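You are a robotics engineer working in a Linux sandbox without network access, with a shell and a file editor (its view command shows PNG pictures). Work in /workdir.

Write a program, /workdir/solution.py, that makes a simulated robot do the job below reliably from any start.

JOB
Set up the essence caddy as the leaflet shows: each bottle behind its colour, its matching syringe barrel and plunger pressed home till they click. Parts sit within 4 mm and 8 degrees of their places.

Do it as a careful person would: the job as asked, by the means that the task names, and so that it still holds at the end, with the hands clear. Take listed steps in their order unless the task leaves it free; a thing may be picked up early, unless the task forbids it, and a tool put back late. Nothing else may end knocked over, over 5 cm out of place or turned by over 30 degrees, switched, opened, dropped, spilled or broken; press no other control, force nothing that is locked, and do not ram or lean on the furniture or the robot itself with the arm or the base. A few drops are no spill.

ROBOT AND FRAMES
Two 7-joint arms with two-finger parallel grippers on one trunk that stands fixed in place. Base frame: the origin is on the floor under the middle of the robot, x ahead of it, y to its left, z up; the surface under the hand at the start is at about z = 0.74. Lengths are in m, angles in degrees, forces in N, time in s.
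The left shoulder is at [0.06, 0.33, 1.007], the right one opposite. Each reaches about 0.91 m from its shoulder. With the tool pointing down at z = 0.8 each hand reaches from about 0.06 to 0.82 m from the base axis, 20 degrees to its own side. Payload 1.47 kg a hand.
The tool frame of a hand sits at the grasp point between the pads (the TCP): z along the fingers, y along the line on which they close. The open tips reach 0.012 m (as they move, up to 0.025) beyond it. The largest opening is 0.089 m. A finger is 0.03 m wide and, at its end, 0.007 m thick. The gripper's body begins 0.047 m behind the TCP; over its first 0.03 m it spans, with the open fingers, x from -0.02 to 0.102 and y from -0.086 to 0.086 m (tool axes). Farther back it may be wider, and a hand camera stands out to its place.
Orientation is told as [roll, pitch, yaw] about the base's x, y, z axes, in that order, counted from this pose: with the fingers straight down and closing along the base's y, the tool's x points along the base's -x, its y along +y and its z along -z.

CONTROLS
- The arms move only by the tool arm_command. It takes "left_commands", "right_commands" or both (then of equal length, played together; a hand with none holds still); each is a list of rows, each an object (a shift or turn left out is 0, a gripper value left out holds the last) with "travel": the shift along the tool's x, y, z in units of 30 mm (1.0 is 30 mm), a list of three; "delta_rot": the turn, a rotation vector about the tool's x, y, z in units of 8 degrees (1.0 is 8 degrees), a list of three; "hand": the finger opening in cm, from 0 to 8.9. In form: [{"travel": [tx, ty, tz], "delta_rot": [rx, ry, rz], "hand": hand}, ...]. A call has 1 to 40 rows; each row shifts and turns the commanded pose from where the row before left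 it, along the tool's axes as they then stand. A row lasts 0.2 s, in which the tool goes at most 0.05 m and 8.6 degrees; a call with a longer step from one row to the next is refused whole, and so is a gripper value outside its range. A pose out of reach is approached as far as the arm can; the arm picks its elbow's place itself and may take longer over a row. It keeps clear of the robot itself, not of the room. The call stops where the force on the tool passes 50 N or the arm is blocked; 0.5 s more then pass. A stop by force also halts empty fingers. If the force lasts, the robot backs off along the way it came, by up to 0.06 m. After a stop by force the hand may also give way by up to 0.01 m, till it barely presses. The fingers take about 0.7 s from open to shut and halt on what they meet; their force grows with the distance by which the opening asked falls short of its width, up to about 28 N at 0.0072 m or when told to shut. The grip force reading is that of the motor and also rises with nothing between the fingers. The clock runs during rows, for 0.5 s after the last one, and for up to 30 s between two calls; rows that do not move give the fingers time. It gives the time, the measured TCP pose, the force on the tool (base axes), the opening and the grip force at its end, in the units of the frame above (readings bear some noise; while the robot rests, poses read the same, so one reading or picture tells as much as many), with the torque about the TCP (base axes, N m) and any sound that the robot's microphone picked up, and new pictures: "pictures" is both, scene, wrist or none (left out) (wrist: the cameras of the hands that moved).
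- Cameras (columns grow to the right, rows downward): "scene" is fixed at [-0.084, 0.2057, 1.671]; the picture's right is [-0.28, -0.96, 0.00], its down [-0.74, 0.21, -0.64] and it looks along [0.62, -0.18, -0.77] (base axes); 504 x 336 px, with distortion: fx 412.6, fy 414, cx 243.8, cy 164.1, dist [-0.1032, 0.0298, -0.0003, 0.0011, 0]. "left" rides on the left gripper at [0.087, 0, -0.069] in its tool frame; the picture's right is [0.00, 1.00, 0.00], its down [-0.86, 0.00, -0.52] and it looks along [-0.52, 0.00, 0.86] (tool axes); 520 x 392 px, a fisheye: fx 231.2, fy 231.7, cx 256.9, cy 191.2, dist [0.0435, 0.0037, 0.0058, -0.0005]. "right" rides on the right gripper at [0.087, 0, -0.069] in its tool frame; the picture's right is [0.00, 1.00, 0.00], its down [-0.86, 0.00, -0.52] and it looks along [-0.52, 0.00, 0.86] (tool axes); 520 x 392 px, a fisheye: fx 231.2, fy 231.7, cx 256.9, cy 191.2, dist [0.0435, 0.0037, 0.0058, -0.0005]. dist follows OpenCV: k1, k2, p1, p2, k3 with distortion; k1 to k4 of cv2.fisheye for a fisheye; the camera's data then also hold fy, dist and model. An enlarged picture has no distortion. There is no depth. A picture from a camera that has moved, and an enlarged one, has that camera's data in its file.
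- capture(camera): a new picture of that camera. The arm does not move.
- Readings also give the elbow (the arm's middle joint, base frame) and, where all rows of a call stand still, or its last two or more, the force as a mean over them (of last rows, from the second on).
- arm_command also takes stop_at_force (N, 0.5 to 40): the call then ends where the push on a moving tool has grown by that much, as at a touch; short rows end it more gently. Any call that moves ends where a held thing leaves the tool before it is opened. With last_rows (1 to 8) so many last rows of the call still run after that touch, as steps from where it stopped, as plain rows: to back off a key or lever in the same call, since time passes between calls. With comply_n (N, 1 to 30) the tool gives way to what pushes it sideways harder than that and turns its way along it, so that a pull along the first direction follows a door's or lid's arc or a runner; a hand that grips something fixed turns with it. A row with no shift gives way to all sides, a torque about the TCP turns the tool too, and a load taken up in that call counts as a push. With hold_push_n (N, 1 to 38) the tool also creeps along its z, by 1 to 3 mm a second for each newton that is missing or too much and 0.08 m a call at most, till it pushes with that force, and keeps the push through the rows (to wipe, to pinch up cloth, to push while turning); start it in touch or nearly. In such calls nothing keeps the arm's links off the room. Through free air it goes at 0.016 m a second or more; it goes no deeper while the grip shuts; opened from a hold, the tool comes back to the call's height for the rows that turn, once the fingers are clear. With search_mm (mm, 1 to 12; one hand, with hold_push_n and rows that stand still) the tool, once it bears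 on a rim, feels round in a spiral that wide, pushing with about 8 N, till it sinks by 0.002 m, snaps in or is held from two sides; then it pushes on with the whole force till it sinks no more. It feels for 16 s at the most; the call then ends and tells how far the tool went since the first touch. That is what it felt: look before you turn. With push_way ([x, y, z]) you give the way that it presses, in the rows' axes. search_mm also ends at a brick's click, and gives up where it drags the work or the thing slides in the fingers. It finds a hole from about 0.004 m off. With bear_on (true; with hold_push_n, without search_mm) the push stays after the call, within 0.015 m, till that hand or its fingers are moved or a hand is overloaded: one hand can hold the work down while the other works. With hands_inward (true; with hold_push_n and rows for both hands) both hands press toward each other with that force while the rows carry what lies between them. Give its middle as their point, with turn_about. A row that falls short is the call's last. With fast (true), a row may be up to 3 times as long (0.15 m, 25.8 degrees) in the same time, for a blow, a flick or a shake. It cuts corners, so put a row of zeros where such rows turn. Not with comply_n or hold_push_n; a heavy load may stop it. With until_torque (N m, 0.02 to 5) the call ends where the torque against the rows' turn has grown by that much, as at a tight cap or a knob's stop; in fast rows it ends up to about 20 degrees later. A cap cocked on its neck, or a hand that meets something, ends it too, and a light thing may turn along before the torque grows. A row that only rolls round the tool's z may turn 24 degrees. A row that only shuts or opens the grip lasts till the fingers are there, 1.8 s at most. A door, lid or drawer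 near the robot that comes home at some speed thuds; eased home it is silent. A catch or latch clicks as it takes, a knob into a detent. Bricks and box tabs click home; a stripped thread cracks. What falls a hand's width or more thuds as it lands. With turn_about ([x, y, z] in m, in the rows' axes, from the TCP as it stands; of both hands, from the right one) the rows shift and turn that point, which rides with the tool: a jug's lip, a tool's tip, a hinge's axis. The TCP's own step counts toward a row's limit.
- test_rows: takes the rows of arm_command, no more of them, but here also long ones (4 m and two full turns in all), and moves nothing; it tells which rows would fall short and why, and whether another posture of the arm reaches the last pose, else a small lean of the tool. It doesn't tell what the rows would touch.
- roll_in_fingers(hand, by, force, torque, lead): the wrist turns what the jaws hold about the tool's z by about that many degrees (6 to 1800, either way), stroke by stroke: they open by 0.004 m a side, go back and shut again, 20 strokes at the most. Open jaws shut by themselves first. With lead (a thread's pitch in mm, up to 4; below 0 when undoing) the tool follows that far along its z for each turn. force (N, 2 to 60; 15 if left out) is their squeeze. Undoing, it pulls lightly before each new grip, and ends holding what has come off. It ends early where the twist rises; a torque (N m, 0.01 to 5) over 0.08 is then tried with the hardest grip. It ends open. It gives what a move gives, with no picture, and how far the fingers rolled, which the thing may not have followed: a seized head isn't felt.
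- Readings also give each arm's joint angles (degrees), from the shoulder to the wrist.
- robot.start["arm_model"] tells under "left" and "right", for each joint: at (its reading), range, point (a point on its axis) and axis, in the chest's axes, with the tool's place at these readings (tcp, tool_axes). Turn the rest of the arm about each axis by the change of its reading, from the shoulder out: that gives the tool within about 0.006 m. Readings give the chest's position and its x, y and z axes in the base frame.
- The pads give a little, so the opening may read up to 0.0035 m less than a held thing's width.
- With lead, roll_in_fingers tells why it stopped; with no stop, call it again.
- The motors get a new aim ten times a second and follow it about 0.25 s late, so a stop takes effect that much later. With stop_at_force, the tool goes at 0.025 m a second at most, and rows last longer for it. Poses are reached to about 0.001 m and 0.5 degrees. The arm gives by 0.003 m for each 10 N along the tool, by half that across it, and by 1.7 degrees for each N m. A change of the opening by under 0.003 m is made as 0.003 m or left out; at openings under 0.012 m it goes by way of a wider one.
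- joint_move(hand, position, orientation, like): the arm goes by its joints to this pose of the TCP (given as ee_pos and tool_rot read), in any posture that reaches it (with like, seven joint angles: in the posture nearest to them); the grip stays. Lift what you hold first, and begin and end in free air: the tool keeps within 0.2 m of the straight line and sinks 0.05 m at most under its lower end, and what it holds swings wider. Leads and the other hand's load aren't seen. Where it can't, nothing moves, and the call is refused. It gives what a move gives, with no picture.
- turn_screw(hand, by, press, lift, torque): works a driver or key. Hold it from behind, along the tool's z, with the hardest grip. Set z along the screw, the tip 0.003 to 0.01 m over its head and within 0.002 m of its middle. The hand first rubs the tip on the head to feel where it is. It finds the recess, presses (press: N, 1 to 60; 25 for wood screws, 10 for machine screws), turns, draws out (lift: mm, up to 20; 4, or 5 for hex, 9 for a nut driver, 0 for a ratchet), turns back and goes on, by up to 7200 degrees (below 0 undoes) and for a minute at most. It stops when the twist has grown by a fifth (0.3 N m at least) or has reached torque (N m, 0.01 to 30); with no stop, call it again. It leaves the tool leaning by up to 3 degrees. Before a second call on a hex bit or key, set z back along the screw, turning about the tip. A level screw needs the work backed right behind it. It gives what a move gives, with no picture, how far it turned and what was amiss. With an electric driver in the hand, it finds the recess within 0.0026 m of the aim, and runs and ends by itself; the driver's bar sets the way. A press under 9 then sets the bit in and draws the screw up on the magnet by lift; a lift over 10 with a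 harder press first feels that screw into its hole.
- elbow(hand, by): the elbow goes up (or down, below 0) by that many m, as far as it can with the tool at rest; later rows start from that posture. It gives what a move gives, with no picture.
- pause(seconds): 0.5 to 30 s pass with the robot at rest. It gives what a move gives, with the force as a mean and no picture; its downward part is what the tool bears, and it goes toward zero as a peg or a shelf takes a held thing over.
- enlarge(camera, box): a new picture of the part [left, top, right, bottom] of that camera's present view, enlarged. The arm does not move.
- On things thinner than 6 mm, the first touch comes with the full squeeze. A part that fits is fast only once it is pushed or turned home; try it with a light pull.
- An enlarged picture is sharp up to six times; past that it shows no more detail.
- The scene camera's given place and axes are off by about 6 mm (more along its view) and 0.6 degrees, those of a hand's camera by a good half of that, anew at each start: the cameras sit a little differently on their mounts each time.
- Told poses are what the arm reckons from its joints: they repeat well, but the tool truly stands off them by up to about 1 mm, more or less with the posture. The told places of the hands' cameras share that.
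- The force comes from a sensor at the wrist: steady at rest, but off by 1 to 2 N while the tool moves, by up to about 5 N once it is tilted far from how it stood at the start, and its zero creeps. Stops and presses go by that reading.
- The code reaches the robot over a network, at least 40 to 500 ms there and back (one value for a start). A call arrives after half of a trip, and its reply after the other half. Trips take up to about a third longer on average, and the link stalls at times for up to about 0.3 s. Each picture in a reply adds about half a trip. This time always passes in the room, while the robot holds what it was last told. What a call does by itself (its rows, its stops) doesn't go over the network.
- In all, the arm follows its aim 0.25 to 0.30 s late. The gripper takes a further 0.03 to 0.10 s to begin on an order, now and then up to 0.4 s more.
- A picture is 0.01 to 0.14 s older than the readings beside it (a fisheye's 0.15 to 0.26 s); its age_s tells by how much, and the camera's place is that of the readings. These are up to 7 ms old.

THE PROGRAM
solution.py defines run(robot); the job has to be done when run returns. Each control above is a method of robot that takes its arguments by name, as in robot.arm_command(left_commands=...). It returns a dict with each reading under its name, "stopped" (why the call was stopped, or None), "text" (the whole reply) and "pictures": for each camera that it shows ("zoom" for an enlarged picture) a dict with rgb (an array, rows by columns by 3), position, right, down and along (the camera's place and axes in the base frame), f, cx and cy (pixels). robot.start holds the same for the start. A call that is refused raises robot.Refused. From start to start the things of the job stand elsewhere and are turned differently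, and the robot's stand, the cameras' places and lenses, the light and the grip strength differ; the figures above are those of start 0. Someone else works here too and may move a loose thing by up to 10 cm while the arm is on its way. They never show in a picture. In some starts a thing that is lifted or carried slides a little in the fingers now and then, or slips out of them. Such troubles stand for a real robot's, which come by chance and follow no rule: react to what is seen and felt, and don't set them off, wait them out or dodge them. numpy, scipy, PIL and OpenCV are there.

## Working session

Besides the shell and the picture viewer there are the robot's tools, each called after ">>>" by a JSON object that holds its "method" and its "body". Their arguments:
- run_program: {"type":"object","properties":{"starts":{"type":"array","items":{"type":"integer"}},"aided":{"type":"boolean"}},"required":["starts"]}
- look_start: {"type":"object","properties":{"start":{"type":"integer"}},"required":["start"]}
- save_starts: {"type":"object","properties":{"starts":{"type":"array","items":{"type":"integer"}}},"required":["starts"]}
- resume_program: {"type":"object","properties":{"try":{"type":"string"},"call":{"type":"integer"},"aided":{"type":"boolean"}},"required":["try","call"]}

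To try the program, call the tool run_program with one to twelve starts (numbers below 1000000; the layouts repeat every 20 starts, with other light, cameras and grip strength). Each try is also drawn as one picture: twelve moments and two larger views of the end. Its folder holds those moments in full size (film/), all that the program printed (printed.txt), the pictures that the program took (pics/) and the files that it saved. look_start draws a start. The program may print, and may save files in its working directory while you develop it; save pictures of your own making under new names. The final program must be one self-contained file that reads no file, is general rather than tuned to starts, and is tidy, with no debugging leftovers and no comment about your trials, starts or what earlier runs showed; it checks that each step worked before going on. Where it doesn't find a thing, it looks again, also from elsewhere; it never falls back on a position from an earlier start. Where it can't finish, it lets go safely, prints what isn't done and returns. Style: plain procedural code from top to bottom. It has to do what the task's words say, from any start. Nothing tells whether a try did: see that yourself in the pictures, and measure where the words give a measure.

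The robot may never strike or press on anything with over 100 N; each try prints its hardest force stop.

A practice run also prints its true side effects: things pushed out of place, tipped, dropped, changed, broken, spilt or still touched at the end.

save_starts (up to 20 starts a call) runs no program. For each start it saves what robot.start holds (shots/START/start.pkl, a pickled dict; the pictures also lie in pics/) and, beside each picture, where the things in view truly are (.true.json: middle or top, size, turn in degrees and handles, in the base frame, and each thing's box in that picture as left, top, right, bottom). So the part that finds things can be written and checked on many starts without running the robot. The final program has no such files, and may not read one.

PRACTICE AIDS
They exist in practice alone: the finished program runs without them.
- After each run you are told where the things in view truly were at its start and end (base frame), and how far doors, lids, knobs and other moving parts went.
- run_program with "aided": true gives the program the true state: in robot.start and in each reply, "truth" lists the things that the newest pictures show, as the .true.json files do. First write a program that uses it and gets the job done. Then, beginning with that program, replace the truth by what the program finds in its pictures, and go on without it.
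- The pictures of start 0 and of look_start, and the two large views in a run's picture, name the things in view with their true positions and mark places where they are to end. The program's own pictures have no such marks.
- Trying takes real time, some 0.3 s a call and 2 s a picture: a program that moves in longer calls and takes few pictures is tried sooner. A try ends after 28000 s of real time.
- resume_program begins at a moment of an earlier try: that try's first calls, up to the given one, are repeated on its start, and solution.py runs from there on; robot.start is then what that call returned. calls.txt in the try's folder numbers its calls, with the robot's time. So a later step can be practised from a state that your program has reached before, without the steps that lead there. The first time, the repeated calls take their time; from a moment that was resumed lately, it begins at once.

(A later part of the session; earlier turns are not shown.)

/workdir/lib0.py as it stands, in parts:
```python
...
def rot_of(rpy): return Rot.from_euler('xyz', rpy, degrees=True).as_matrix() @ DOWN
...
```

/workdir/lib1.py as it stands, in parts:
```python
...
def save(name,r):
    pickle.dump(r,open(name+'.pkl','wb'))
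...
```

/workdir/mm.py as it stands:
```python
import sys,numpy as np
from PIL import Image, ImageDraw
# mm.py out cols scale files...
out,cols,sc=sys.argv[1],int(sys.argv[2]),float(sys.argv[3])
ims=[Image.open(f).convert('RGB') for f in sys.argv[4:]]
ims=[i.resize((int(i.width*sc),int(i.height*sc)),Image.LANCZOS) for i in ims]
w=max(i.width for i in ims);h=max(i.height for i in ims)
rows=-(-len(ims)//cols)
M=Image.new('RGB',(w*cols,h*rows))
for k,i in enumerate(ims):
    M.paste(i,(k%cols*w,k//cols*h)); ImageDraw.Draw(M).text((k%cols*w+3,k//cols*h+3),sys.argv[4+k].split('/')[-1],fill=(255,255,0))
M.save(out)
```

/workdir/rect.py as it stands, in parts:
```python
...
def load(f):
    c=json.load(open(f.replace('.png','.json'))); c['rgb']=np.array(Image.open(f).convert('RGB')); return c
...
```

>>> {"method": "resume_program", "body": {"try": "008_start9", "call": 65, "aided": true}}

```text
start 9: the program ran to its end; ended at 248 s after 62 calls; force stops 0; side effects: none; picture: runs/009_start9/film.png
truly, at the start (base frame, m): marble essence caddy middle [0.437, 0.039, 0.755], turned -87.0 degrees; red essence bottle middle [0.366, 0.264, 0.784], turned 175.0 degrees; blue essence bottle middle [0.437, 0.205, 0.784], turned -162.0 degrees; orange essence bottle middle [0.433, 0.328, 0.784], turned -89.0 degrees; red syringe barrel middle [0.385, -0.175, 0.782], turned -88.0 degrees; red syringe plunger middle [0.437, -0.173, 0.785], turned -88.0 degrees; blue syringe barrel middle [0.387, -0.221, 0.79], turned -88.0 degrees; blue syringe plunger middle [0.436, -0.127, 0.793], turned -88.0 degrees; orange syringe barrel middle [0.384, -0.129, 0.796], turned -88.0 degrees; orange syringe plunger middle [0.439, -0.219, 0.799], turned -88.0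 degrees; essence caddy leaflet middle [0.661, 0.06, 0.873], turned -90.0 degrees; syringe block middle [0.411, -0.174, 0.76], turned -88.0 degrees
truly, at the end (base frame, m): marble essence caddy middle [0.437, 0.039, 0.755], turned -87.0 degrees; red essence bottle middle [0.443, 0.112, 0.792], turned 174.0 degrees; blue essence bottle middle [0.448, 0.04, 0.792], turned -162.0 degrees; orange essence bottle middle [0.452, -0.033, 0.792], turned -89.0 degrees; red syringe barrel middle [0.444, 0.112, 0.862], turned -89.0 degrees; red syringe plunger middle [0.444, 0.112, 0.878], turned -87.0 degrees; blue syringe barrel middle [0.447, 0.038, 0.87], turned -90.0 degrees; blue syringe plunger middle [0.511, 0.098, 0.749], turned -31.0 degrees; orange syringe barrel middle [0.452, -0.033, 0.876], turned -88.0 degrees; orange syringe plunger middle [0.452, -0.033, 0.892], turned -88.0 degrees; white spray pump middle [0.505, 0.58, 0.802], turned -90.0 degrees; essence caddy leaflet middle [0.661, 0.06, 0.873], turned -90.0 degrees; scrap tray middle [0.395, 0.53, 0.752], turned -90.0 degrees; pump block middle [0.505, 0.58, 0.786], turned -90.0 degrees; perfume flacon middle [0.49, 0.72, 0.787], turned -90.0 degrees; syringe block middle [0.411, -0.174, 0.76], turned -88.0 degrees
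0, 0.5, 2.4] [0.438, -0.1725, 1.0024] [-0.6, 0.1, 0.1] [0.6, -0.1, 0.3] 0.028  None 210.6
go err [0.9, -0.3, 2.0] [0.4379, -0.1733, 0.866] [-0.7, 0.2, 0.1] [0.6, 0.0, -0.1] 0.028  None 212.0
go err [0.9, -0.7, 1.4] [0.4379, -0.1737, 0.8334] [-0.6, 0.1, 0.2] [0.2, -0.1, 0.6] 0.028  None 213.9
    ['time: 215.2'] [0.4379, -0.1737, 0.8336] [0.1, -0.2, 0.9] 0.0176 ['stopped', 'text', 'time', 'truth', 'pictures']
go err [1.2, 1.6, 2.3] [0.4382, -0.1714, 1.0823] [-0.6, 0.1, 0.2] [0.5, 0.0, 0.2] 0.0176  None 218.5
go err [-0.2, 2.1, -1.4] [0.4443, 0.1161, 1.0786] [-0.7, 0.1, 0.1] [0.5, -0.2, 0.3] 0.0176  None 220.9
go err [0.1, 1.5, -1.1] [0.4446, 0.1155, 0.9949] [-0.6, 0.1, 0.1] [0.4, -0.2, 0.7] 0.0176  None 223.3
   truth [([0.443, 0.116, 0.947], 0, [0.907, 0.986])]
go err [0.1, 1.6, 0.0] [0.4446, 0.1156, 0.9854] [-0.6, 0.1, 0.1] [0.4, -0.4, 0.7] 0.0176 stopped in row 5 ( None 225.2
   truth [([0.444, 0.116, 0.937], 0, [0.898, 0.976])]
{'hold_push_n': 8, 'search_mm': 3} ['time: 232.8', 'the right tool went since the first touch: [-0.0017, -0.0032, -0.0576]', 'stopped in row 3 (right hand): it sank and bears again, or is held from two sides; the commanded pose is now the measured one'] [0.4433, 0.1129, 0.9276] [-0.9, -0.1, 0.1] [0.8, -0.1, 1.4] [0.53, -0.15, 3.9] 0.0176 ['stopped', 'text', 'time', 'the right tool went since the first touch', 'stopped in row 3 (right hand)', 'truth', 'pictures']
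   truth [([0.443, 0.113, 0.879], 1, [0.84, 0.918])]
go err [0.4, -0.1, 1.8] [0.4437, 0.1128, 0.9278] [-0.1, 0.0, 0.0] [0.1, -0.8, 3.7] 0.0176  None 233.7
   truth [([0.443, 0.113, 0.879], 1, [0.84, 0.919])]
    ['time: 234.8'] [0.4434, 0.1133, 0.9257] [0.5, -0.1, 0.2] 0.0284 ['stopped', 'text', 'time', 'truth', 'pictures']
go err [0.2, -0.3, -1.1] [0.4435, 0.1126, 0.9769] [0.0, 0.1, 0.0] [0.5, -0.3, -0.1] 0.0284  None 236.0
   truth [([0.443, 0.113, 0.879], 0, [0.84, 0.918])]
    ['time: 237.2'] [0.4435, 0.1128, 0.9774] [0.4, -0.1, 0.2] 0.0 ['stopped', 'text', 'time', 'truth', 'pictures']
go err [0.6, 0.7, 0.0] [0.4439, 0.1136, 0.9425] [0.2, 0.0, 0.0] [0.3, -0.3, 0.9] 0.0 stopped in row 14  None 240.7
   truth [([0.443, 0.113, 0.879], 1, [0.84, 0.918])]
go err [1.6, 4.1, 0.0] [0.4449, 0.117, 0.9415] [1.3, -0.6, 0.1] [0.3, -0.4, 2.6] 0.0 stopped in row 21  snap 245.6
   truth [([0.444, 0.115, 0.878], 3, [0.839, 0.918])]
go err [1.2, 1.3, -2.0] [0.4445, 0.1142, 1.048] [1.3, -0.6, 0.1] [0.5, -0.3, -0.2] 0.04  None 247.5
   truth [([0.444, 0.112, 0.878], 0, [0.839, 0.917])]
```

```bash
cd /workdir; grep -v "  None [0-9.]*$" runs/009_start9/printed.txt | sed -e "s/\['stopped', 'text'.*\]$//" | cut -c1-330;  python3 mm.py a.png 4 0.75 $(ls runs/009_start9/pics/*zoom*.png | tail -12)
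```

```text
orange syringe plunger
   truth [([0.439, -0.219, 0.799], 0, [0.746, 0.852])]
    ['time: 138.1'] [0.4395, -0.2188, 0.8611] [0.3, -0.3, 1.1] 0.0252 
   truth [([0.452, -0.031, 0.99], 0, [0.937, 1.043])]
   truth [([0.452, -0.032, 0.894], 0, [0.84, 0.947])]
    ['time: 151.1'] [0.4524, -0.0309, 0.9534] [0.4, -0.2, 0.4] 0.0356 
   truth [([0.452, -0.032, 0.893], 1, [0.84, 0.947])]
    ['time: 153.5'] [0.4523, -0.0308, 1.0064] [0.6, -0.2, 0.4] 0.0 
   truth [([0.452, -0.032, 0.893], 1, [0.84, 0.947])]
go err [1.9, 3.1, 0.0] [0.4544, -0.0281, 0.9698] [0.4, -0.3, 0.2] [0.2, -0.6, 2.4] 0.0 stopped in row 19  snap 161.3
   truth [([0.453, -0.03, 0.892], 2, [0.839, 0.946])]
   truth [([0.452, -0.033, 0.892], 0, [0.839, 0.945])]
blue syringe plunger
   truth [([0.436, -0.127, 0.793], 0, [0.746, 0.84])]
    ['time: 171.8'] [0.4402, -0.1226, 0.8465] [0.4, -0.3, 0.9] 0.0208 
   truth [([0.446, 0.041, 0.974], 3, [0.927, 1.022])]
go err [2.4, 2.2, 0.0] [0.4499, 0.0434, 1.0144] [0.4, -0.3, 0.2] [0.3, -0.1, 0.5] 0.0208 stopped in row 5 ( None 181.1
   truth [([0.445, 0.041, 0.961], 4, [0.913, 1.009])]
{'hold_push_n': 8, 'search_mm': 3} ['time: 191.6', 'the right tool went since the first touch: [-0.0036, 0.0032, -0.0086]', 'stopped in row 3 (right hand): it sank and bears again, or is held from two sides; the commanded pose is now the measured one'] [0.4469, 0.0471, 1.0056] [-0.8, 0.3, 0.1] [0.2, -0.6, 0.9] [0.63, -0.43, 7.5]
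   truth [([0.436, 0.038, 0.954], 14, [0.905, 1.004])]
go err [0.7, 0.5, 0.0] [0.4476, 0.0476, 1.0055] [-0.8, 0.2, 0.1] [0.1, -0.5, 1.3] 0.0204 stopped in row 3 ( None 192.8
   truth [([0.436, 0.039, 0.954], 14, [0.905, 1.004])]
    ['time: 193.8'] [0.4477, 0.0476, 1.0054] [0.4, 0.0, 0.2] 0.0308 
   truth [([0.453, 0.044, 0.953], 19, [0.904, 1.003])]
    ['time: 196.0', 'heard: thud'] [0.447, 0.0473, 0.9942] [0.3, -0.2, 0.3] 0.0 
   truth [([0.511, 0.097, 0.749], 88, [0.732, 0.765])]
   truth [([0.511, 0.097, 0.749], 88, [0.732, 0.765])]
   truth [([0.511, 0.097, 0.749], 88, [0.732, 0.765])]
red syringe plunger
   truth [([0.437, -0.173, 0.785], 0, [0.746, 0.824])]
    ['time: 215.2'] [0.4379, -0.1737, 0.8336] [0.1, -0.2, 0.9] 0.0176 
   truth [([0.443, 0.116, 0.947], 0, [0.907, 0.986])]
go err [0.1, 1.6, 0.0] [0.4446, 0.1156, 0.9854] [-0.6, 0.1, 0.1] [0.4, -0.4, 0.7] 0.0176 stopped in row 5 ( None 225.2
   truth [([0.444, 0.116, 0.937], 0, [0.898, 0.976])]
{'hold_push_n': 8, 'search_mm': 3} ['time: 232.8', 'the right tool went since the first touch: [-0.0017, -0.0032, -0.0576]', 'stopped in row 3 (right hand): it sank and bears again, or is held from two sides; the commanded pose is now the measured one'] [0.4433, 0.1129, 0.9276] [-0.9, -0.1, 0.1] [0.8, -0.1, 1.4] [0.53, -0.15, 3.
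   truth [([0.443, 0.113, 0.879], 1, [0.84, 0.918])]
   truth [([0.443, 0.113, 0.879], 1, [0.84, 0.919])]
    ['time: 234.8'] [0.4434, 0.1133, 0.9257] [0.5, -0.1, 0.2] 0.0284 
   truth [([0.443, 0.113, 0.879], 0, [0.84, 0.918])]
    ['time: 237.2'] [0.4435, 0.1128, 0.9774] [0.4, -0.1, 0.2] 0.0 
   truth [([0.443, 0.113, 0.879], 1, [0.84, 0.918])]
go err [1.6, 4.1, 0.0] [0.4449, 0.117, 0.9415] [1.3, -0.6, 0.1] [0.3, -0.4, 2.6] 0.0 stopped in row 21  snap 245.6
   truth [([0.444, 0.115, 0.878], 3, [0.839, 0.918])]
   truth [([0.444, 0.112, 0.878], 0, [0.839, 0.917])]
```

View /workdir/a.png

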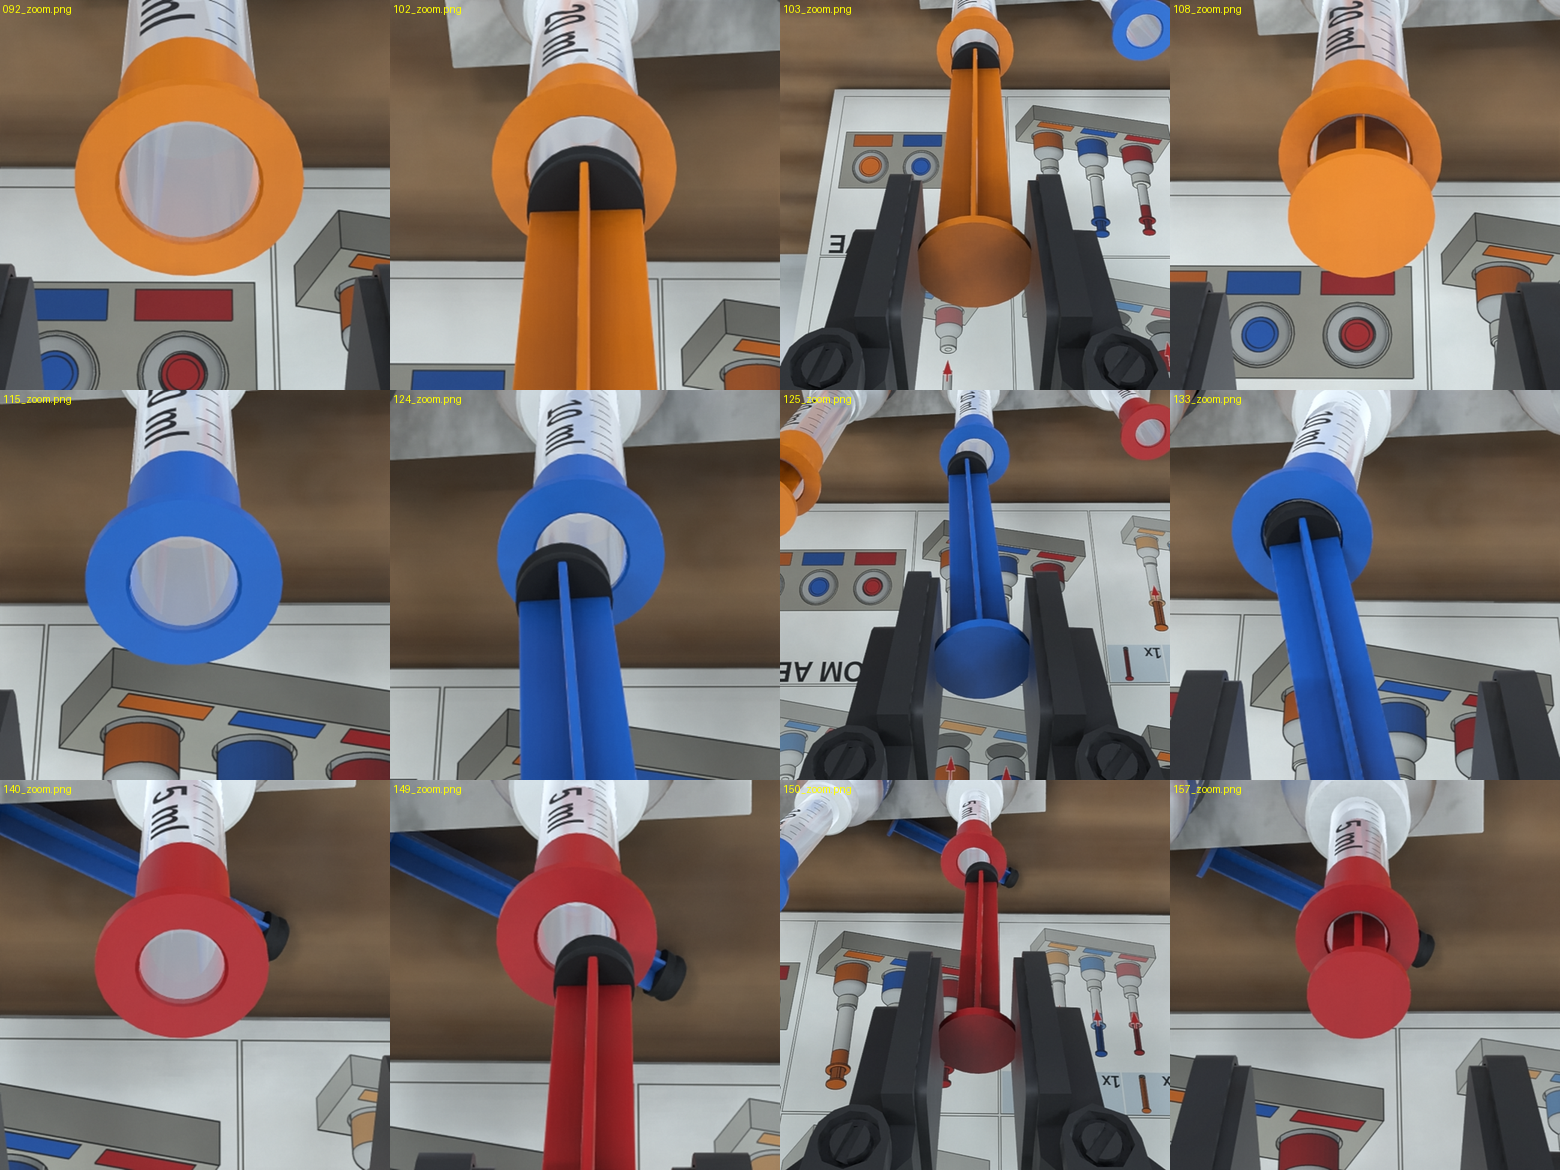

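```bash
cd /workdir; cat > chk.py <<'E'
import pickle,numpy as np,json
from lib0 import *
np.set_printoptions(precision=4,suppress=True,linewidth=160)
for s in range(0,20,2):
    d=pickle.load(open(f'shots/{s}/start.pkl','rb'))
    for h in ('left','right'):
        c=d['pictures'][h]; R=rot_of(d[h+'_tool_rot'])
        print(s,h,R.T@(c['position']-d[h+'_ee_pos']),R.T@c['right'],R.T@c['along'],c['f'],c['fy'],c['cx'],c['cy'],d[h+'_joint angles'][6])
print('reach needs')
for s in range(20):
    T={t['name']:t for t in json.load(open(f'shots/{s}/pics/000_scene.true.json'))['things']}
    for cam in ('left','right'): T.update({t['name']:t for t in json.load(open(f'shots/{s}/pics/000_{cam}.true.json'))['things']})
    c=T['marble essence caddy'];a=np.radians(c['yaw']);ex=np.array([np.cos(a),np.sin(a)]);ey=np.array([-np.sin(a),np.cos(a)])
    W=[np.array(c['centre'][:2])+ex*0.072*i+ey*0.011 for i in (-1,0,1)]
    L=np.array([.06,.33]);Rr=np.array([.06,-.33])
    lf=T.get('essence caddy leaflet'); 
    if lf:
        b=np.radians(lf['yaw']); n=np.array([-np.sin(b),np.cos(b)]); fr=lambda p:round((np.array(lf['centre'][:2])-p[:2])@n-0.0965,3)
    B=[np.array(T[k+' essence bottle']['centre'][:2]) for k in ('red','blue','orange')]
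    P=[np.array(T[k+' syringe '+w]['centre'][:2]) for k in ('red','blue','orange') for w in ('barrel','plunger')]
    print(s,'L-b',np.round([np.linalg.norm(p-L) for p in B],2),'L-w',np.round([np.linalg.norm(p-L) for p in W],2),'R-w',np.round([np.linalg.norm(p-Rr) for p in W],2),'R-p %.2f %.2f'%(min(np.linalg.norm(p-Rr) for p in P),max(np.linalg.norm(p-Rr) for p in P)),'leaf',lf and [float(min(fr(p) for p in Q)) for Q in (W,B,P)], 'bb %.3f'%min(np.linalg.norm(B[i]-B[j]) for i in range(3) for j in range(i)))
E
python3 chk.py
```

```text
0 left [ 0.0855  0.0004 -0.0693] [0.0009 1.     0.0015] [-0.5162 -0.0008  0.8564] 231.2 231.7 256.9 191.2 141.7
0 right [ 0.0872  0.     -0.0698] [0.0013 1.     0.0016] [-0.5163 -0.0007  0.8564] 231.2 231.7 256.9 191.2 -138.5
2 left [ 0.0874  0.0006 -0.0693] [-0.0001  1.      0.0017] [-0.5175 -0.0015  0.8556] 231.2 231.7 256.9 191.2 -138.6
2 right [ 0.0862 -0.0002 -0.0697] [-0.001   1.      0.0015] [-0.5175 -0.0018  0.8557] 231.2 231.7 256.9 191.2 -138.6
4 left [ 0.086   0.0005 -0.0695] [-0.0005  1.      0.001 ] [-0.5167 -0.0012  0.8562] 231.2 231.7 256.9 191.2 -151.9
4 right [ 0.087  -0.0006 -0.07  ] [-0.0012  1.      0.0009] [-0.5168 -0.0014  0.8561] 231.2 231.7 256.9 191.2 -139.4
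6 left [ 0.0868  0.0009 -0.0693] [-0.0012  1.     -0.0009] [-0.517   0.0001  0.856 ] 231.2 231.7 256.9 191.2 -153.1
6 right [ 0.0868 -0.0005 -0.07  ] [-0.002   1.     -0.0006] [-0.5158 -0.0005  0.8567] 231.2 231.7 256.9 191.2 -154.0
8 left [ 0.0875 -0.     -0.0694] [ 0.0006  1.     -0.0003] [-0.5174  0.0006  0.8557] 231.2 231.7 256.9 191.2 -149.0
8 right [ 0.0858  0.     -0.0697] [ 0.0003  1.     -0.001 ] [-0.5171  0.0011  0.856 ] 231.2 231.7 256.9 191.2 -139.4
10 left [ 0.0865  0.0008 -0.0693] [ 0.0002  1.     -0.0008] [-0.5176  0.0008  0.8556] 231.2 231.7 256.9 191.2 -144.9
10 right [ 0.0867 -0.0006 -0.0696] [ 0.0007  1.     -0.0009] [-0.5163  0.0012  0.8565] 231.2 231.7 256.9 191.2 -141.4
12 left [ 0.0867 -0.0007 -0.0695] [-0.001   1.     -0.0007] [-0.5172  0.0001  0.8559] 231.2 231.7 256.9 191.2 -138.7
12 right [ 0.0867  0.0007 -0.07  ] [-0.0017  1.     -0.0003] [-0.5178 -0.0007  0.8555] 231.2 231.7 256.9 191.2 -139.2
14 left [ 0.0876  0.0004 -0.0695] [-0.0009  1.     -0.0002] [-0.5165 -0.0002  0.8563] 231.2 231.7 256.9 191.2 -136.2
14 right [ 0.0865  0.0001 -0.07  ] [-0.0007  1.     -0.0002] [-0.5162 -0.0002  0.8565] 231.2 231.7 256.9 191.2 -138.0
16 left [ 0.0851  0.0005 -0.0677] [0.0003 1.     0.0004] [-0.5162 -0.0002  0.8565] 231.2 231.7 256.9 191.2 161.2
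16 right [ 0.0868 -0.0005 -0.0698] [0.0002 1.     0.0011] [-0.5168 -0.0009  0.8562] 231.2 231.7 256.9 191.2 -150.1
18 left [ 0.086  -0.0003 -0.0694] [-0.0013  1.      0.0007] [-0.5174 -0.0013  0.8558] 231.2 231.7 256.9 191.2 138.4
18 right [ 0.0873  0.0004 -0.0698] [-0.0007  1.      0.0009] [-0.5176 -0.0012  0.8556] 231.2 231.7 256.9 191.2 -137.8
reach needs
0 L-b [0.63 0.7  0.8 ] L-w [0.67 0.64 0.61] R-w [0.71 0.64 0.57] R-p 0.35 0.45 leaf [0.07, 0.029, 0.059] bb 0.073
1 L-b [0.27 0.41 0.26] L-w [0.46 0.5  0.55] R-w [0.57 0.52 0.48] R-p 0.29 0.40 leaf [0.059, 0.073, 0.085] bb 0.086
2 L-b [0.27 0.35 0.39] L-w [0.38 0.43 0.49] R-w [0.54 0.49 0.44] R-p 0.30 0.39 leaf [0.082, 0.022, 0.066] bb 0.077
3 L-b [0.27 0.34 0.41] L-w [0.41 0.41 0.42] R-w [0.62 0.55 0.48] R-p 0.31 0.40 leaf [0.083, 0.045, 0.152] bb 0.072
4 L-b [0.31 0.39 0.33] L-w [0.5  0.48 0.46] R-w [0.48 0.54 0.6 ] R-p 0.40 0.49 leaf [0.087, 0.113, 0.053] bb 0.077
5 L-b [0.34 0.42 0.38] L-w [0.47 0.5  0.54] R-w [0.61 0.56 0.5 ] R-p 0.38 0.46 leaf [0.062, 0.076, 0.086] bb 0.077
6 L-b [0.28 0.34 0.27] L-w [0.39 0.44 0.49] R-w [0.55 0.49 0.45] R-p 0.24 0.34 leaf [0.067, 0.086, 0.119] bb 0.106
7 L-b [0.3  0.44 0.31] L-w [0.42 0.48 0.54] R-w [0.5  0.45 0.41] R-p 0.28 0.35 leaf [0.061, -0.01, 0.051] bb 0.132
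8 L-b [0.47 0.48 0.46] L-w [0.53 0.57 0.62] R-w [0.67 0.63 0.6 ] R-p 0.44 0.53 leaf [0.075, 0.124, 0.084] bb 0.080
9 L-b [0.31 0.4  0.37] L-w [0.44 0.48 0.53] R-w [0.59 0.54 0.49] R-p 0.34 0.43 leaf [0.113, 0.128, 0.126] bb 0.092
10 L-b [0.21 0.28 0.38] L-w [0.36 0.37 0.4 ] R-w [0.59 0.52 0.45] R-p 0.25 0.35 leaf [0.091, 0.036, 0.159] bb 0.077
11 L-b [0.34 0.38 0.26] L-w [0.43 0.46 0.5 ] R-w [0.59 0.53 0.48] R-p 0.36 0.42 leaf [0.064, 0.066, 0.058] bb 0.077
12 L-b [0.45 0.55 0.51] L-w [0.58 0.6  0.63] R-w [0.7  0.64 0.6 ] R-p 0.45 0.55 leaf None bb 0.103
13 L-b [0.71 0.77 0.84] L-w [0.7  0.68 0.66] R-w [0.76 0.69 0.62] R-p 0.41 0.51 leaf [0.097, 0.06, 0.075] bb 0.076
14 L-b [0.24 0.34 0.44] L-w [0.35 0.4  0.45] R-w [0.62 0.58 0.54] R-p 0.33 0.42 leaf [0.075, 0.006, 0.116] bb 0.099
15 L-b [0.22 0.32 0.41] L-w [0.32 0.35 0.39] R-w [0.64 0.57 0.51] R-p 0.37 0.45 leaf [0.094, 0.052, 0.038] bb 0.100
16 L-b [0.24 0.31 0.3 ] L-w [0.32 0.35 0.4 ] R-w [0.59 0.53 0.47] R-p 0.31 0.40 leaf [0.11, 0.082, 0.081] bb 0.075
17 L-b [0.27 0.4  0.41] L-w [0.41 0.45 0.5 ] R-w [0.59 0.53 0.48] R-p 0.29 0.38 leaf [0.083, 0.035, 0.148] bb 0.138
18 L-b [0.58 0.65 0.64] L-w [0.63 0.66 0.7 ] R-w [0.75 0.71 0.68] R-p 0.58 0.65 leaf None bb 0.073
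19 L-b [0.33 0.42 0.39] L-w [0.42 0.47 0.52] R-w [0.52 0.47 0.43] R-p 0.35 0.43 leaf [0.117, 0.063, 0.053] bb 0.089
```

```bash
cd /workdir; cat > solution.py <<'E'
import numpy as np, cv2, pickle
from scipy.spatial.transform import Rotation as Rot
DOWN = np.diag([-1.0, 1.0, -1.0])
S={'aim':{}}; LOG=[]
def axes(psi,th):
    p,t=np.radians([psi,th])
    return np.array([[np.cos(p)*np.cos(t),np.sin(p),np.cos(p)*np.sin(t)],[np.sin(p)*np.cos(t),-np.cos(p),np.sin(p)*np.sin(t)],[np.sin(t),0,-np.cos(t)]])
def told(h):
    r=S['last']; return np.array(r[h+'_ee_pos']),Rot.from_euler('xyz',r[h+'_tool_rot'],degrees=True).as_matrix()@DOWN
def move(robot,h,p,psi,th,step=0.04,**kw):
    p0,a0,t0,R=S['aim'][h]; p=np.array(p,float)
    n=int(np.ceil(max(np.linalg.norm(p-p0)/step,np.hypot(psi-a0,th-t0)/8,1)))
    rows=[]
    for i in range(1,n+1):
        R1=axes(a0+(psi-a0)*i/n,t0+(th-t0)*i/n)
        rows.append({'travel':(R.T@(p-p0)/n/0.03).tolist(),'delta_rot':(Rot.from_matrix(R.T@R1).as_rotvec(degrees=True)/8).tolist()}); R=R1
    rows+=[{}]
    for i in range(0,len(rows),40):
        r=robot.arm_command(**{h+'_commands':rows[i:i+40]},**kw); S['last']=r
    S['aim'][h]=(p,psi,th,R)
    m,Rm=told(h)
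    print(h,np.round(p,3),round(psi),th,'err',np.round((m-p)*1000,1),np.round(Rot.from_matrix(Rm@R.T).as_rotvec(degrees=True),1),r[h+'_joint angles'],r['stopped'],[l for l in r['text'].split('\n') if not l.startswith(('left','right','chest','time'))])
    return r
def keep(tag,h,pic):
    LOG.append(dict(tag=tag,hand=h,pic=pic,tool=told(h),joints=S['last'][h+'_joint angles']))
def zoom(robot,h,P,half,tag):
    cam=robot.start['pictures'][h]; p,R=told(h)
    C=R@np.array([[0,1,0],[-0.8564,0,-0.5163],[-0.5163,0,0.8564]]).T
    q=C.T@(np.array(P)-p-R@[0.087,0,-0.069]); r=np.hypot(q[0],q[1]); a=np.arctan2(r,q[2]); a=a*(1+0.0435*a*a)
    u,v=cam['cx']+231*a*q[0]/r,cam['cy']+231*a*q[1]/r; half=231*half/np.linalg.norm(q)
    z=robot.enlarge(camera=h,box=[int(max(0,u-half)),int(max(0,v-half)),int(min(519,u+half)),int(min(391,v+half))])
    keep(tag,h,z['pictures']['zoom'])
    for t in z['truth']: S['T'][t['name']]=t
def cam_at(robot,h,c,psi,th):
    return move(robot,h,np.array(c)-axes(psi,th)@[0.087,0,-0.069],psi,th)
def run(robot):
    S['last']=robot.start; S['T']={t['name']:t for t in robot.start['truth']}
    for h,sg in (('left',1),('right',-1)):
        p,R=told(h); S['aim'][h]=(p,180*sg*np.sign(robot.start[h+'_joint angles'][6]),0,R)
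        move(robot,h,[min(p[0],0.45),p[1],1.10],S['aim'][h][1],0)
    for h,sg in (('left',1),('right',-1)):
        move(robot,h,[0.42,0.33*sg,1.10],0,20)
    for h,P in (('left',[0.48,0.33,1.10]),('left',[0.48,0.12,1.10]),('left',[0.38,0.38,1.10]),('right',[0.45,-0.10,1.10]),('right',[0.42,-0.28,1.10])):
        r=move(robot,h,P,0,20); c=robot.capture(camera=h); keep('survey',h,c['pictures'][h])
        for t in c['truth']: S['T'][t['name']]=t
    T=S['T']; c=np.array(T['marble essence caddy']['centre'])
    for h,sg in (('left',1),('right',-1)):
        az=np.degrees(np.arctan2(c[1]-0.33*sg,c[0]-0.06))
        for d,th in ((50,20),(0,30),(-50,20)):
            cam_at(robot,h,[c[0],c[1],1.0],az+d,th); zoom(robot,h,[c[0],c[1],0.77],0.125,'caddy')
        if h=='left':
            for k in ('red','blue','orange'):
                b=np.array(T[k+' essence bottle']['centre']); d=b[:2]-[0.06,0.33]; az=np.degrees(np.arctan2(d[1],d[0])); dist=np.linalg.norm(d)
                th=10 if dist<0.35 else 25 if dist<0.75 else 35
                cam_at(robot,h,[b[0],b[1],1.0],az,th); zoom(robot,h,[b[0],b[1],0.82],0.035,k+' essence bottle')
            move(robot,h,[b[0]-0.05,b[1],1.10],az,th)
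            move(robot,h,[0.36,0.40,1.10],0,15)
    b=np.array(T['syringe block']['centre']); d=b[:2]-[0.06,-0.33]; az=np.degrees(np.arctan2(d[1],d[0]))
    cam_at(robot,'right',[b[0],b[1],1.03],az,15); zoom(robot,'right',[b[0],b[1],0.83],0.085,'block')
    for n in ('red syringe barrel','orange syringe plunger','blue syringe barrel'):
        b=T[n]['centre']; zoom(robot,'right',[b[0],b[1],T[n]['foot_top_z'][1]],0.025,n)
    pickle.dump(dict(log=LOG,truth=T),open('data.pkl','wb'))
E
```

```text
(no output)
```

>>> {"method": "run_program", "body": {"starts": [13], "aided": true}}

```text
start 13: the program ran to its end; ended at 57 s after 39 calls; force stops 0; side effects: none; picture: runs/010_start13/film.png
truly, at the start (base frame, m): marble essence caddy middle [0.651, 0.023, 0.755], turned -137.0 degrees; red essence bottle middle [0.744, 0.158, 0.784], turned -103.0 degrees; blue essence bottle middle [0.796, 0.103, 0.784], turned -132.0 degrees; orange essence bottle middle [0.892, 0.231, 0.784], turned -73.0 degrees; red syringe barrel middle [0.477, -0.127, 0.782], turned -161.0 degrees; red syringe plunger middle [0.495, -0.176, 0.785], turned -161.0 degrees; blue syringe barrel middle [0.434, -0.142, 0.79], turned -161.0 degrees; blue syringe plunger middle [0.538, -0.161, 0.793], turned -161.0 degrees; orange syringe barrel middle [0.521, -0.112, 0.796], turned -161.0 degrees; orange syringe plunger middle [0.451, -0.191, 0.799], turned -161.0 degrees; syringe block middle [0.486, -0.151, 0.76], turned -161.0 degrees; essence caddy leaflet middle [0.798, -0.128, 0.873], turned -132.0 degrees
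truly, at the end (base frame, m): marble essence caddy middle [0.651, 0.023, 0.755], turned -137.0 degrees; red essence bottle middle [0.744, 0.158, 0.784], turned -103.0 degrees; blue essence bottle middle [0.796, 0.103, 0.784], turned -132.0 degrees; orange essence bottle middle [0.892, 0.231, 0.784], turned -73.0 degrees; red syringe barrel middle [0.477, -0.127, 0.782], turned -161.0 degrees; red syringe plunger middle [0.495, -0.176, 0.785], turned -161.0 degrees; blue syringe barrel middle [0.434, -0.142, 0.79], turned -161.0 degrees; blue syringe plunger middle [0.538, -0.161, 0.793], turned -161.0 degrees; orange syringe barrel middle [0.521, -0.112, 0.796], turned -161.0 degrees; orange syringe plunger middle [0.451, -0.191, 0.799], turned -161.0 degrees; syringe block middle [0.486, -0.151, 0.76], turned -161.0 degrees; essence caddy leaflet middle [0.798, -0.128, 0.873], turned -132.0 degrees
truly, parts that move: light switch rocker turns from -7 (shut) to 7 (open) degrees: 7 at the start, 7 to 7 on the way, 7 at the end
0.2  0.3 -0.4] [-0.1 -0.1 -0.1] [52.2, -15.9, -24.3, 110.0, -6.5, 84.5, -150.7] None []
right [ 0.443 -0.26   1.1  ] 180 0 err [0.  0.2 0.6] [-0.  -0.1  0. ] [89.4, -39.5, -53.9, 110.4, -31.1, 94.7, -140.1] None []
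left [0.42 0.33 1.1 ] 0 20 err [-0.7  0.2 -0.2] [-0.  0.  0.] [5.8, -39.5, -4.1, 135.7, -3.8, 63.8, 3.3] None []
right [ 0.42 -0.33  1.1 ] 0 20 err [ 0.3 -0.2  0. ] [ 0.2 -0.1  0.2] [26.5, -42.0, -18.5, 135.2, -17.1, 65.9, 14.6] None []
left [0.48 0.33 1.1 ] 0 20 err [ 0.3  0.2 -0.8] [ 0.   0.1 -0. ] [6.3, -27.1, -5.0, 127.5, -3.2, 59.6, 2.5] None []
left [0.48 0.12 1.1 ] 0 20 err [-0.2  0.  -0.2] [ 0.  -0.  -0.1] [11.7, -16.4, 16.7, 117.3, -5.4, 60.9, 30.3] None []
left [0.38 0.38 1.1 ] 0 20 err [-0.5  0.  -0.1] [ 0.  0. -0.] [6.2, -48.0, -11.4, 139.5, -8.0, 67.9, -1.3] None []
right [ 0.45 -0.1   1.1 ] 0 20 err [0.4 0.5 0.1] [ 0.1 -0.   0. ] [34.3, -18.1, 1.3, 119.2, -12.3, 63.0, 39.6] None []
right [ 0.42 -0.28  1.1 ] 0 20 err [0.2 0.1 0.2] [0.2 0.1 0.1] [28.6, -39.6, -13.3, 134.6, -15.3, 65.5, 20.8] None []
left [0.597 0.001 0.905] 23 20 err [ 0.6 -0.3  0.4] [-0.3  0.1  0.1] [18.5, 28.8, 21.9, 93.8, -34.6, 53.7, 79.2] None []
left [0.615 0.042 0.897] -27 30 err [ 0.4 -0.3  0.4] [-0.  -0.   0.3] [-5.6, 22.8, 33.0, 115.7, -34.1, 17.4, 25.1] None []
left [0.638 0.08  0.905] -77 20 err [-0.2  0.1 -0.1] [ 0.1  0.2 -0. ] [-26.9, 42.3, 58.4, 94.7, -23.9, 50.4, -43.8] None []
left [0.696 0.17  0.901] -14 25 err [0.4 0.3 0.2] [-0.  -0.1  0. ] [-15.2, 28.7, 32.3, 103.9, -28.9, 28.5, 19.2] None []
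left [0.766 0.112 0.894] -17 35 err [-0.  -0.2 -0.2] [ 0.1 -0.   0.3] [-3.8, 40.8, 24.7, 89.5, -37.0, 20.4, 24.8] None []
left [0.861 0.235 0.894] -7 35 err [0.1 0.5 0.3] [ 0.   0.2 -0. ] [-7.5, 55.0, 23.3, 64.2, -30.9, 30.7, 15.8] None []
left [0.842 0.231 1.1  ] -7 35 err [-0.1 -0.1  0.9] [ 0.  0. -0.] [-5.2, 46.9, 29.1, 44.4, -26.1, 57.7, 9.3] None []
left [0.36 0.4  1.1 ] 0 15 err [0.1 0.3 0.4] [-0.2 -0.2 -0.3] [-34.4, -46.6, 11.1, 136.3, 15.2, 76.4, -27.8] None []
right [ 0.642 -0.034  0.905] 81 20 err [ 0.1 -0.2  0.3] [ 0.1 -0.   0.4] [40.2, 33.6, -23.9, 87.1, 37.0, 56.8, -79.5] None []
right [0.616 0.002 0.897] 31 30 err [0.2 0.3 0.9] [-0.2 -0.1 -0.1] [66.3, 28.0, -36.9, 109.7, 39.1, 20.8, -27.3] None []
right [0.596 0.042 0.905] -19 20 err [ 0.1 -0.2  0.1] [-0.4 -0.2 -0.1] [83.2, 48.7, -60.8, 87.7, 30.0, 54.2, 41.1] None []
right [ 0.425 -0.177  0.941] 23 15 err [-0.7  0.1 -0.1] [-0.   0.1 -0.1] [155.7, 31.7, -134.8, 146.8, 32.8, 45.6, -24.6] None []
```

```bash
cd /workdir; ls runs/010_start13; cat > showlog.py <<'E'
import pickle,sys,numpy as np
from PIL import Image
np.set_printoptions(precision=4,suppress=True,linewidth=160)
D=pickle.load(open(sys.argv[1]+'/data.pkl','rb'))
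ims=[]
for e in D['log']:
    c=e['pic'];p,R=e['tool']
    print(e['tag'],e['hand'],R.T@(c['position']-p),R.T@c['right'],R.T@c['along'])
    ims.append(Image.fromarray(c['rgb']).resize((312,int(c['rgb'].shape[0]*.6)),Image.LANCZOS))
M=Image.new('RGB',(312*5,312*4))
for k,i in enumerate(ims): M.paste(i,(k%5*312,k//5*312))
M.save('a.png')
E
python3 showlog.py runs/010_start13
```

```text
calls.txt
data.pkl
film
film.png
pics
printed.txt
solution.py
survey left [ 0.0864  0.0007 -0.0698] [-0.0013  1.      0.0003] [-0.5156 -0.0009  0.8569]
survey left [ 0.0864  0.0006 -0.07  ] [-0.0001  1.      0.0009] [-0.517  -0.0008  0.856 ]
survey left [ 0.0868  0.0009 -0.0694] [-0.0007  1.      0.0003] [-0.517  -0.0006  0.856 ]
survey right [ 0.0867 -0.0002 -0.0699] [0.0003 1.     0.0013] [-0.5177 -0.0009  0.8555]
survey right [ 0.0869 -0.0004 -0.0697] [ 0.0003  1.     -0.0002] [-0.5162  0.0003  0.8566]
caddy left [ 0.0863  0.0003 -0.0696] [-0.0005  1.0001  0.001 ] [-0.5173 -0.0011  0.8559]
caddy left [ 0.0869  0.0008 -0.0693] [-0.      0.9999  0.0002] [-0.5178 -0.0002  0.8555]
caddy left [ 0.0874  0.0002 -0.0694] [0.0009 1.     0.0009] [-0.5182 -0.0004  0.8553]
red essence bottle left [ 0.0868  0.0006 -0.0695] [-0.0007  1.      0.0006] [-0.517  -0.0008  0.8559]
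blue essence bottle left [ 0.0868  0.0006 -0.0696] [-0.0009  1.     -0.0006] [-0.5161  0.      0.8566]
orange essence bottle left [ 0.0865  0.0009 -0.0694] [-0.0008  1.0001  0.0009] [-0.5178 -0.0012  0.8555]
caddy right [ 0.0877 -0.0005 -0.0694] [-0.0017  1.     -0.0005] [-0.5162 -0.0004  0.8565]
caddy right [ 0.087  -0.0004 -0.0695] [ 0.0007  1.     -0.0004] [-0.5173  0.0006  0.8558]
caddy right [ 0.0865 -0.0006 -0.0698] [0.0002 1.     0.0016] [-0.5173 -0.0013  0.8558]
block right [ 0.0873 -0.0006 -0.0696] [0.0006 1.     0.    ] [-0.5172  0.0003  0.8559]
red syringe barrel right [ 0.0875 -0.0006 -0.0697] [ 0.0005  1.     -0.0001] [-0.5171  0.0003  0.8559]
orange syringe plunger right [ 0.0876 -0.0007 -0.0699] [ 0.0004  1.     -0.0001] [-0.5169  0.0003  0.8561]
blue syringe barrel right [ 0.0876 -0.0007 -0.07  ] [ 0.0004  1.     -0.0002] [-0.5167  0.0003  0.8562]
```

View /workdir/a.png

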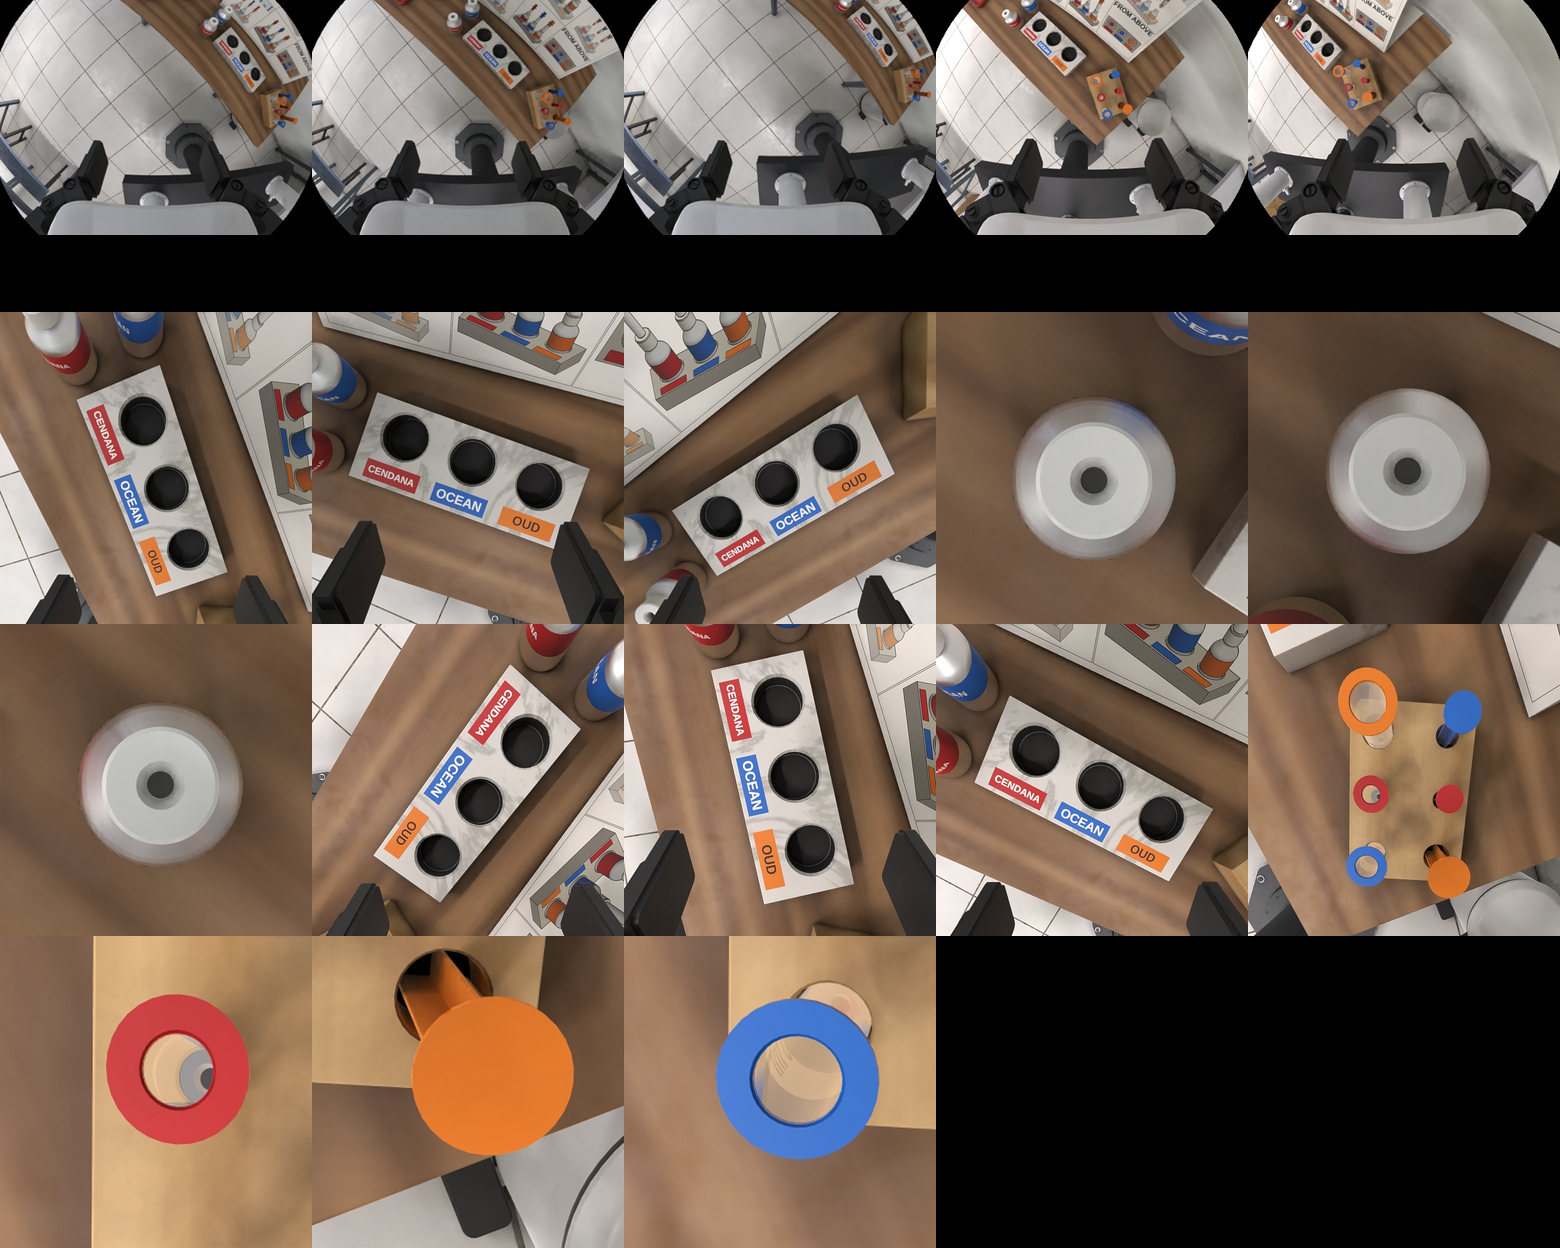

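```bash
cd /workdir; python3 - <<'E'
s=open('solution.py').read()
s=s.replace("    print(h,np.round(p,3)","    if np.linalg.norm(m-p)>0.002 or r['stopped']: print(h,np.round(p,3)")
s=s.replace("move(robot,h,P,0,20); c=","move(robot,h,P,0,30); c=").replace("[0.48,0.33,1.10]","[0.50,0.33,1.10]")
open('solution.py','w').write(s); open('collect.py','w').write(s)
E
```

```text
(no output)
```

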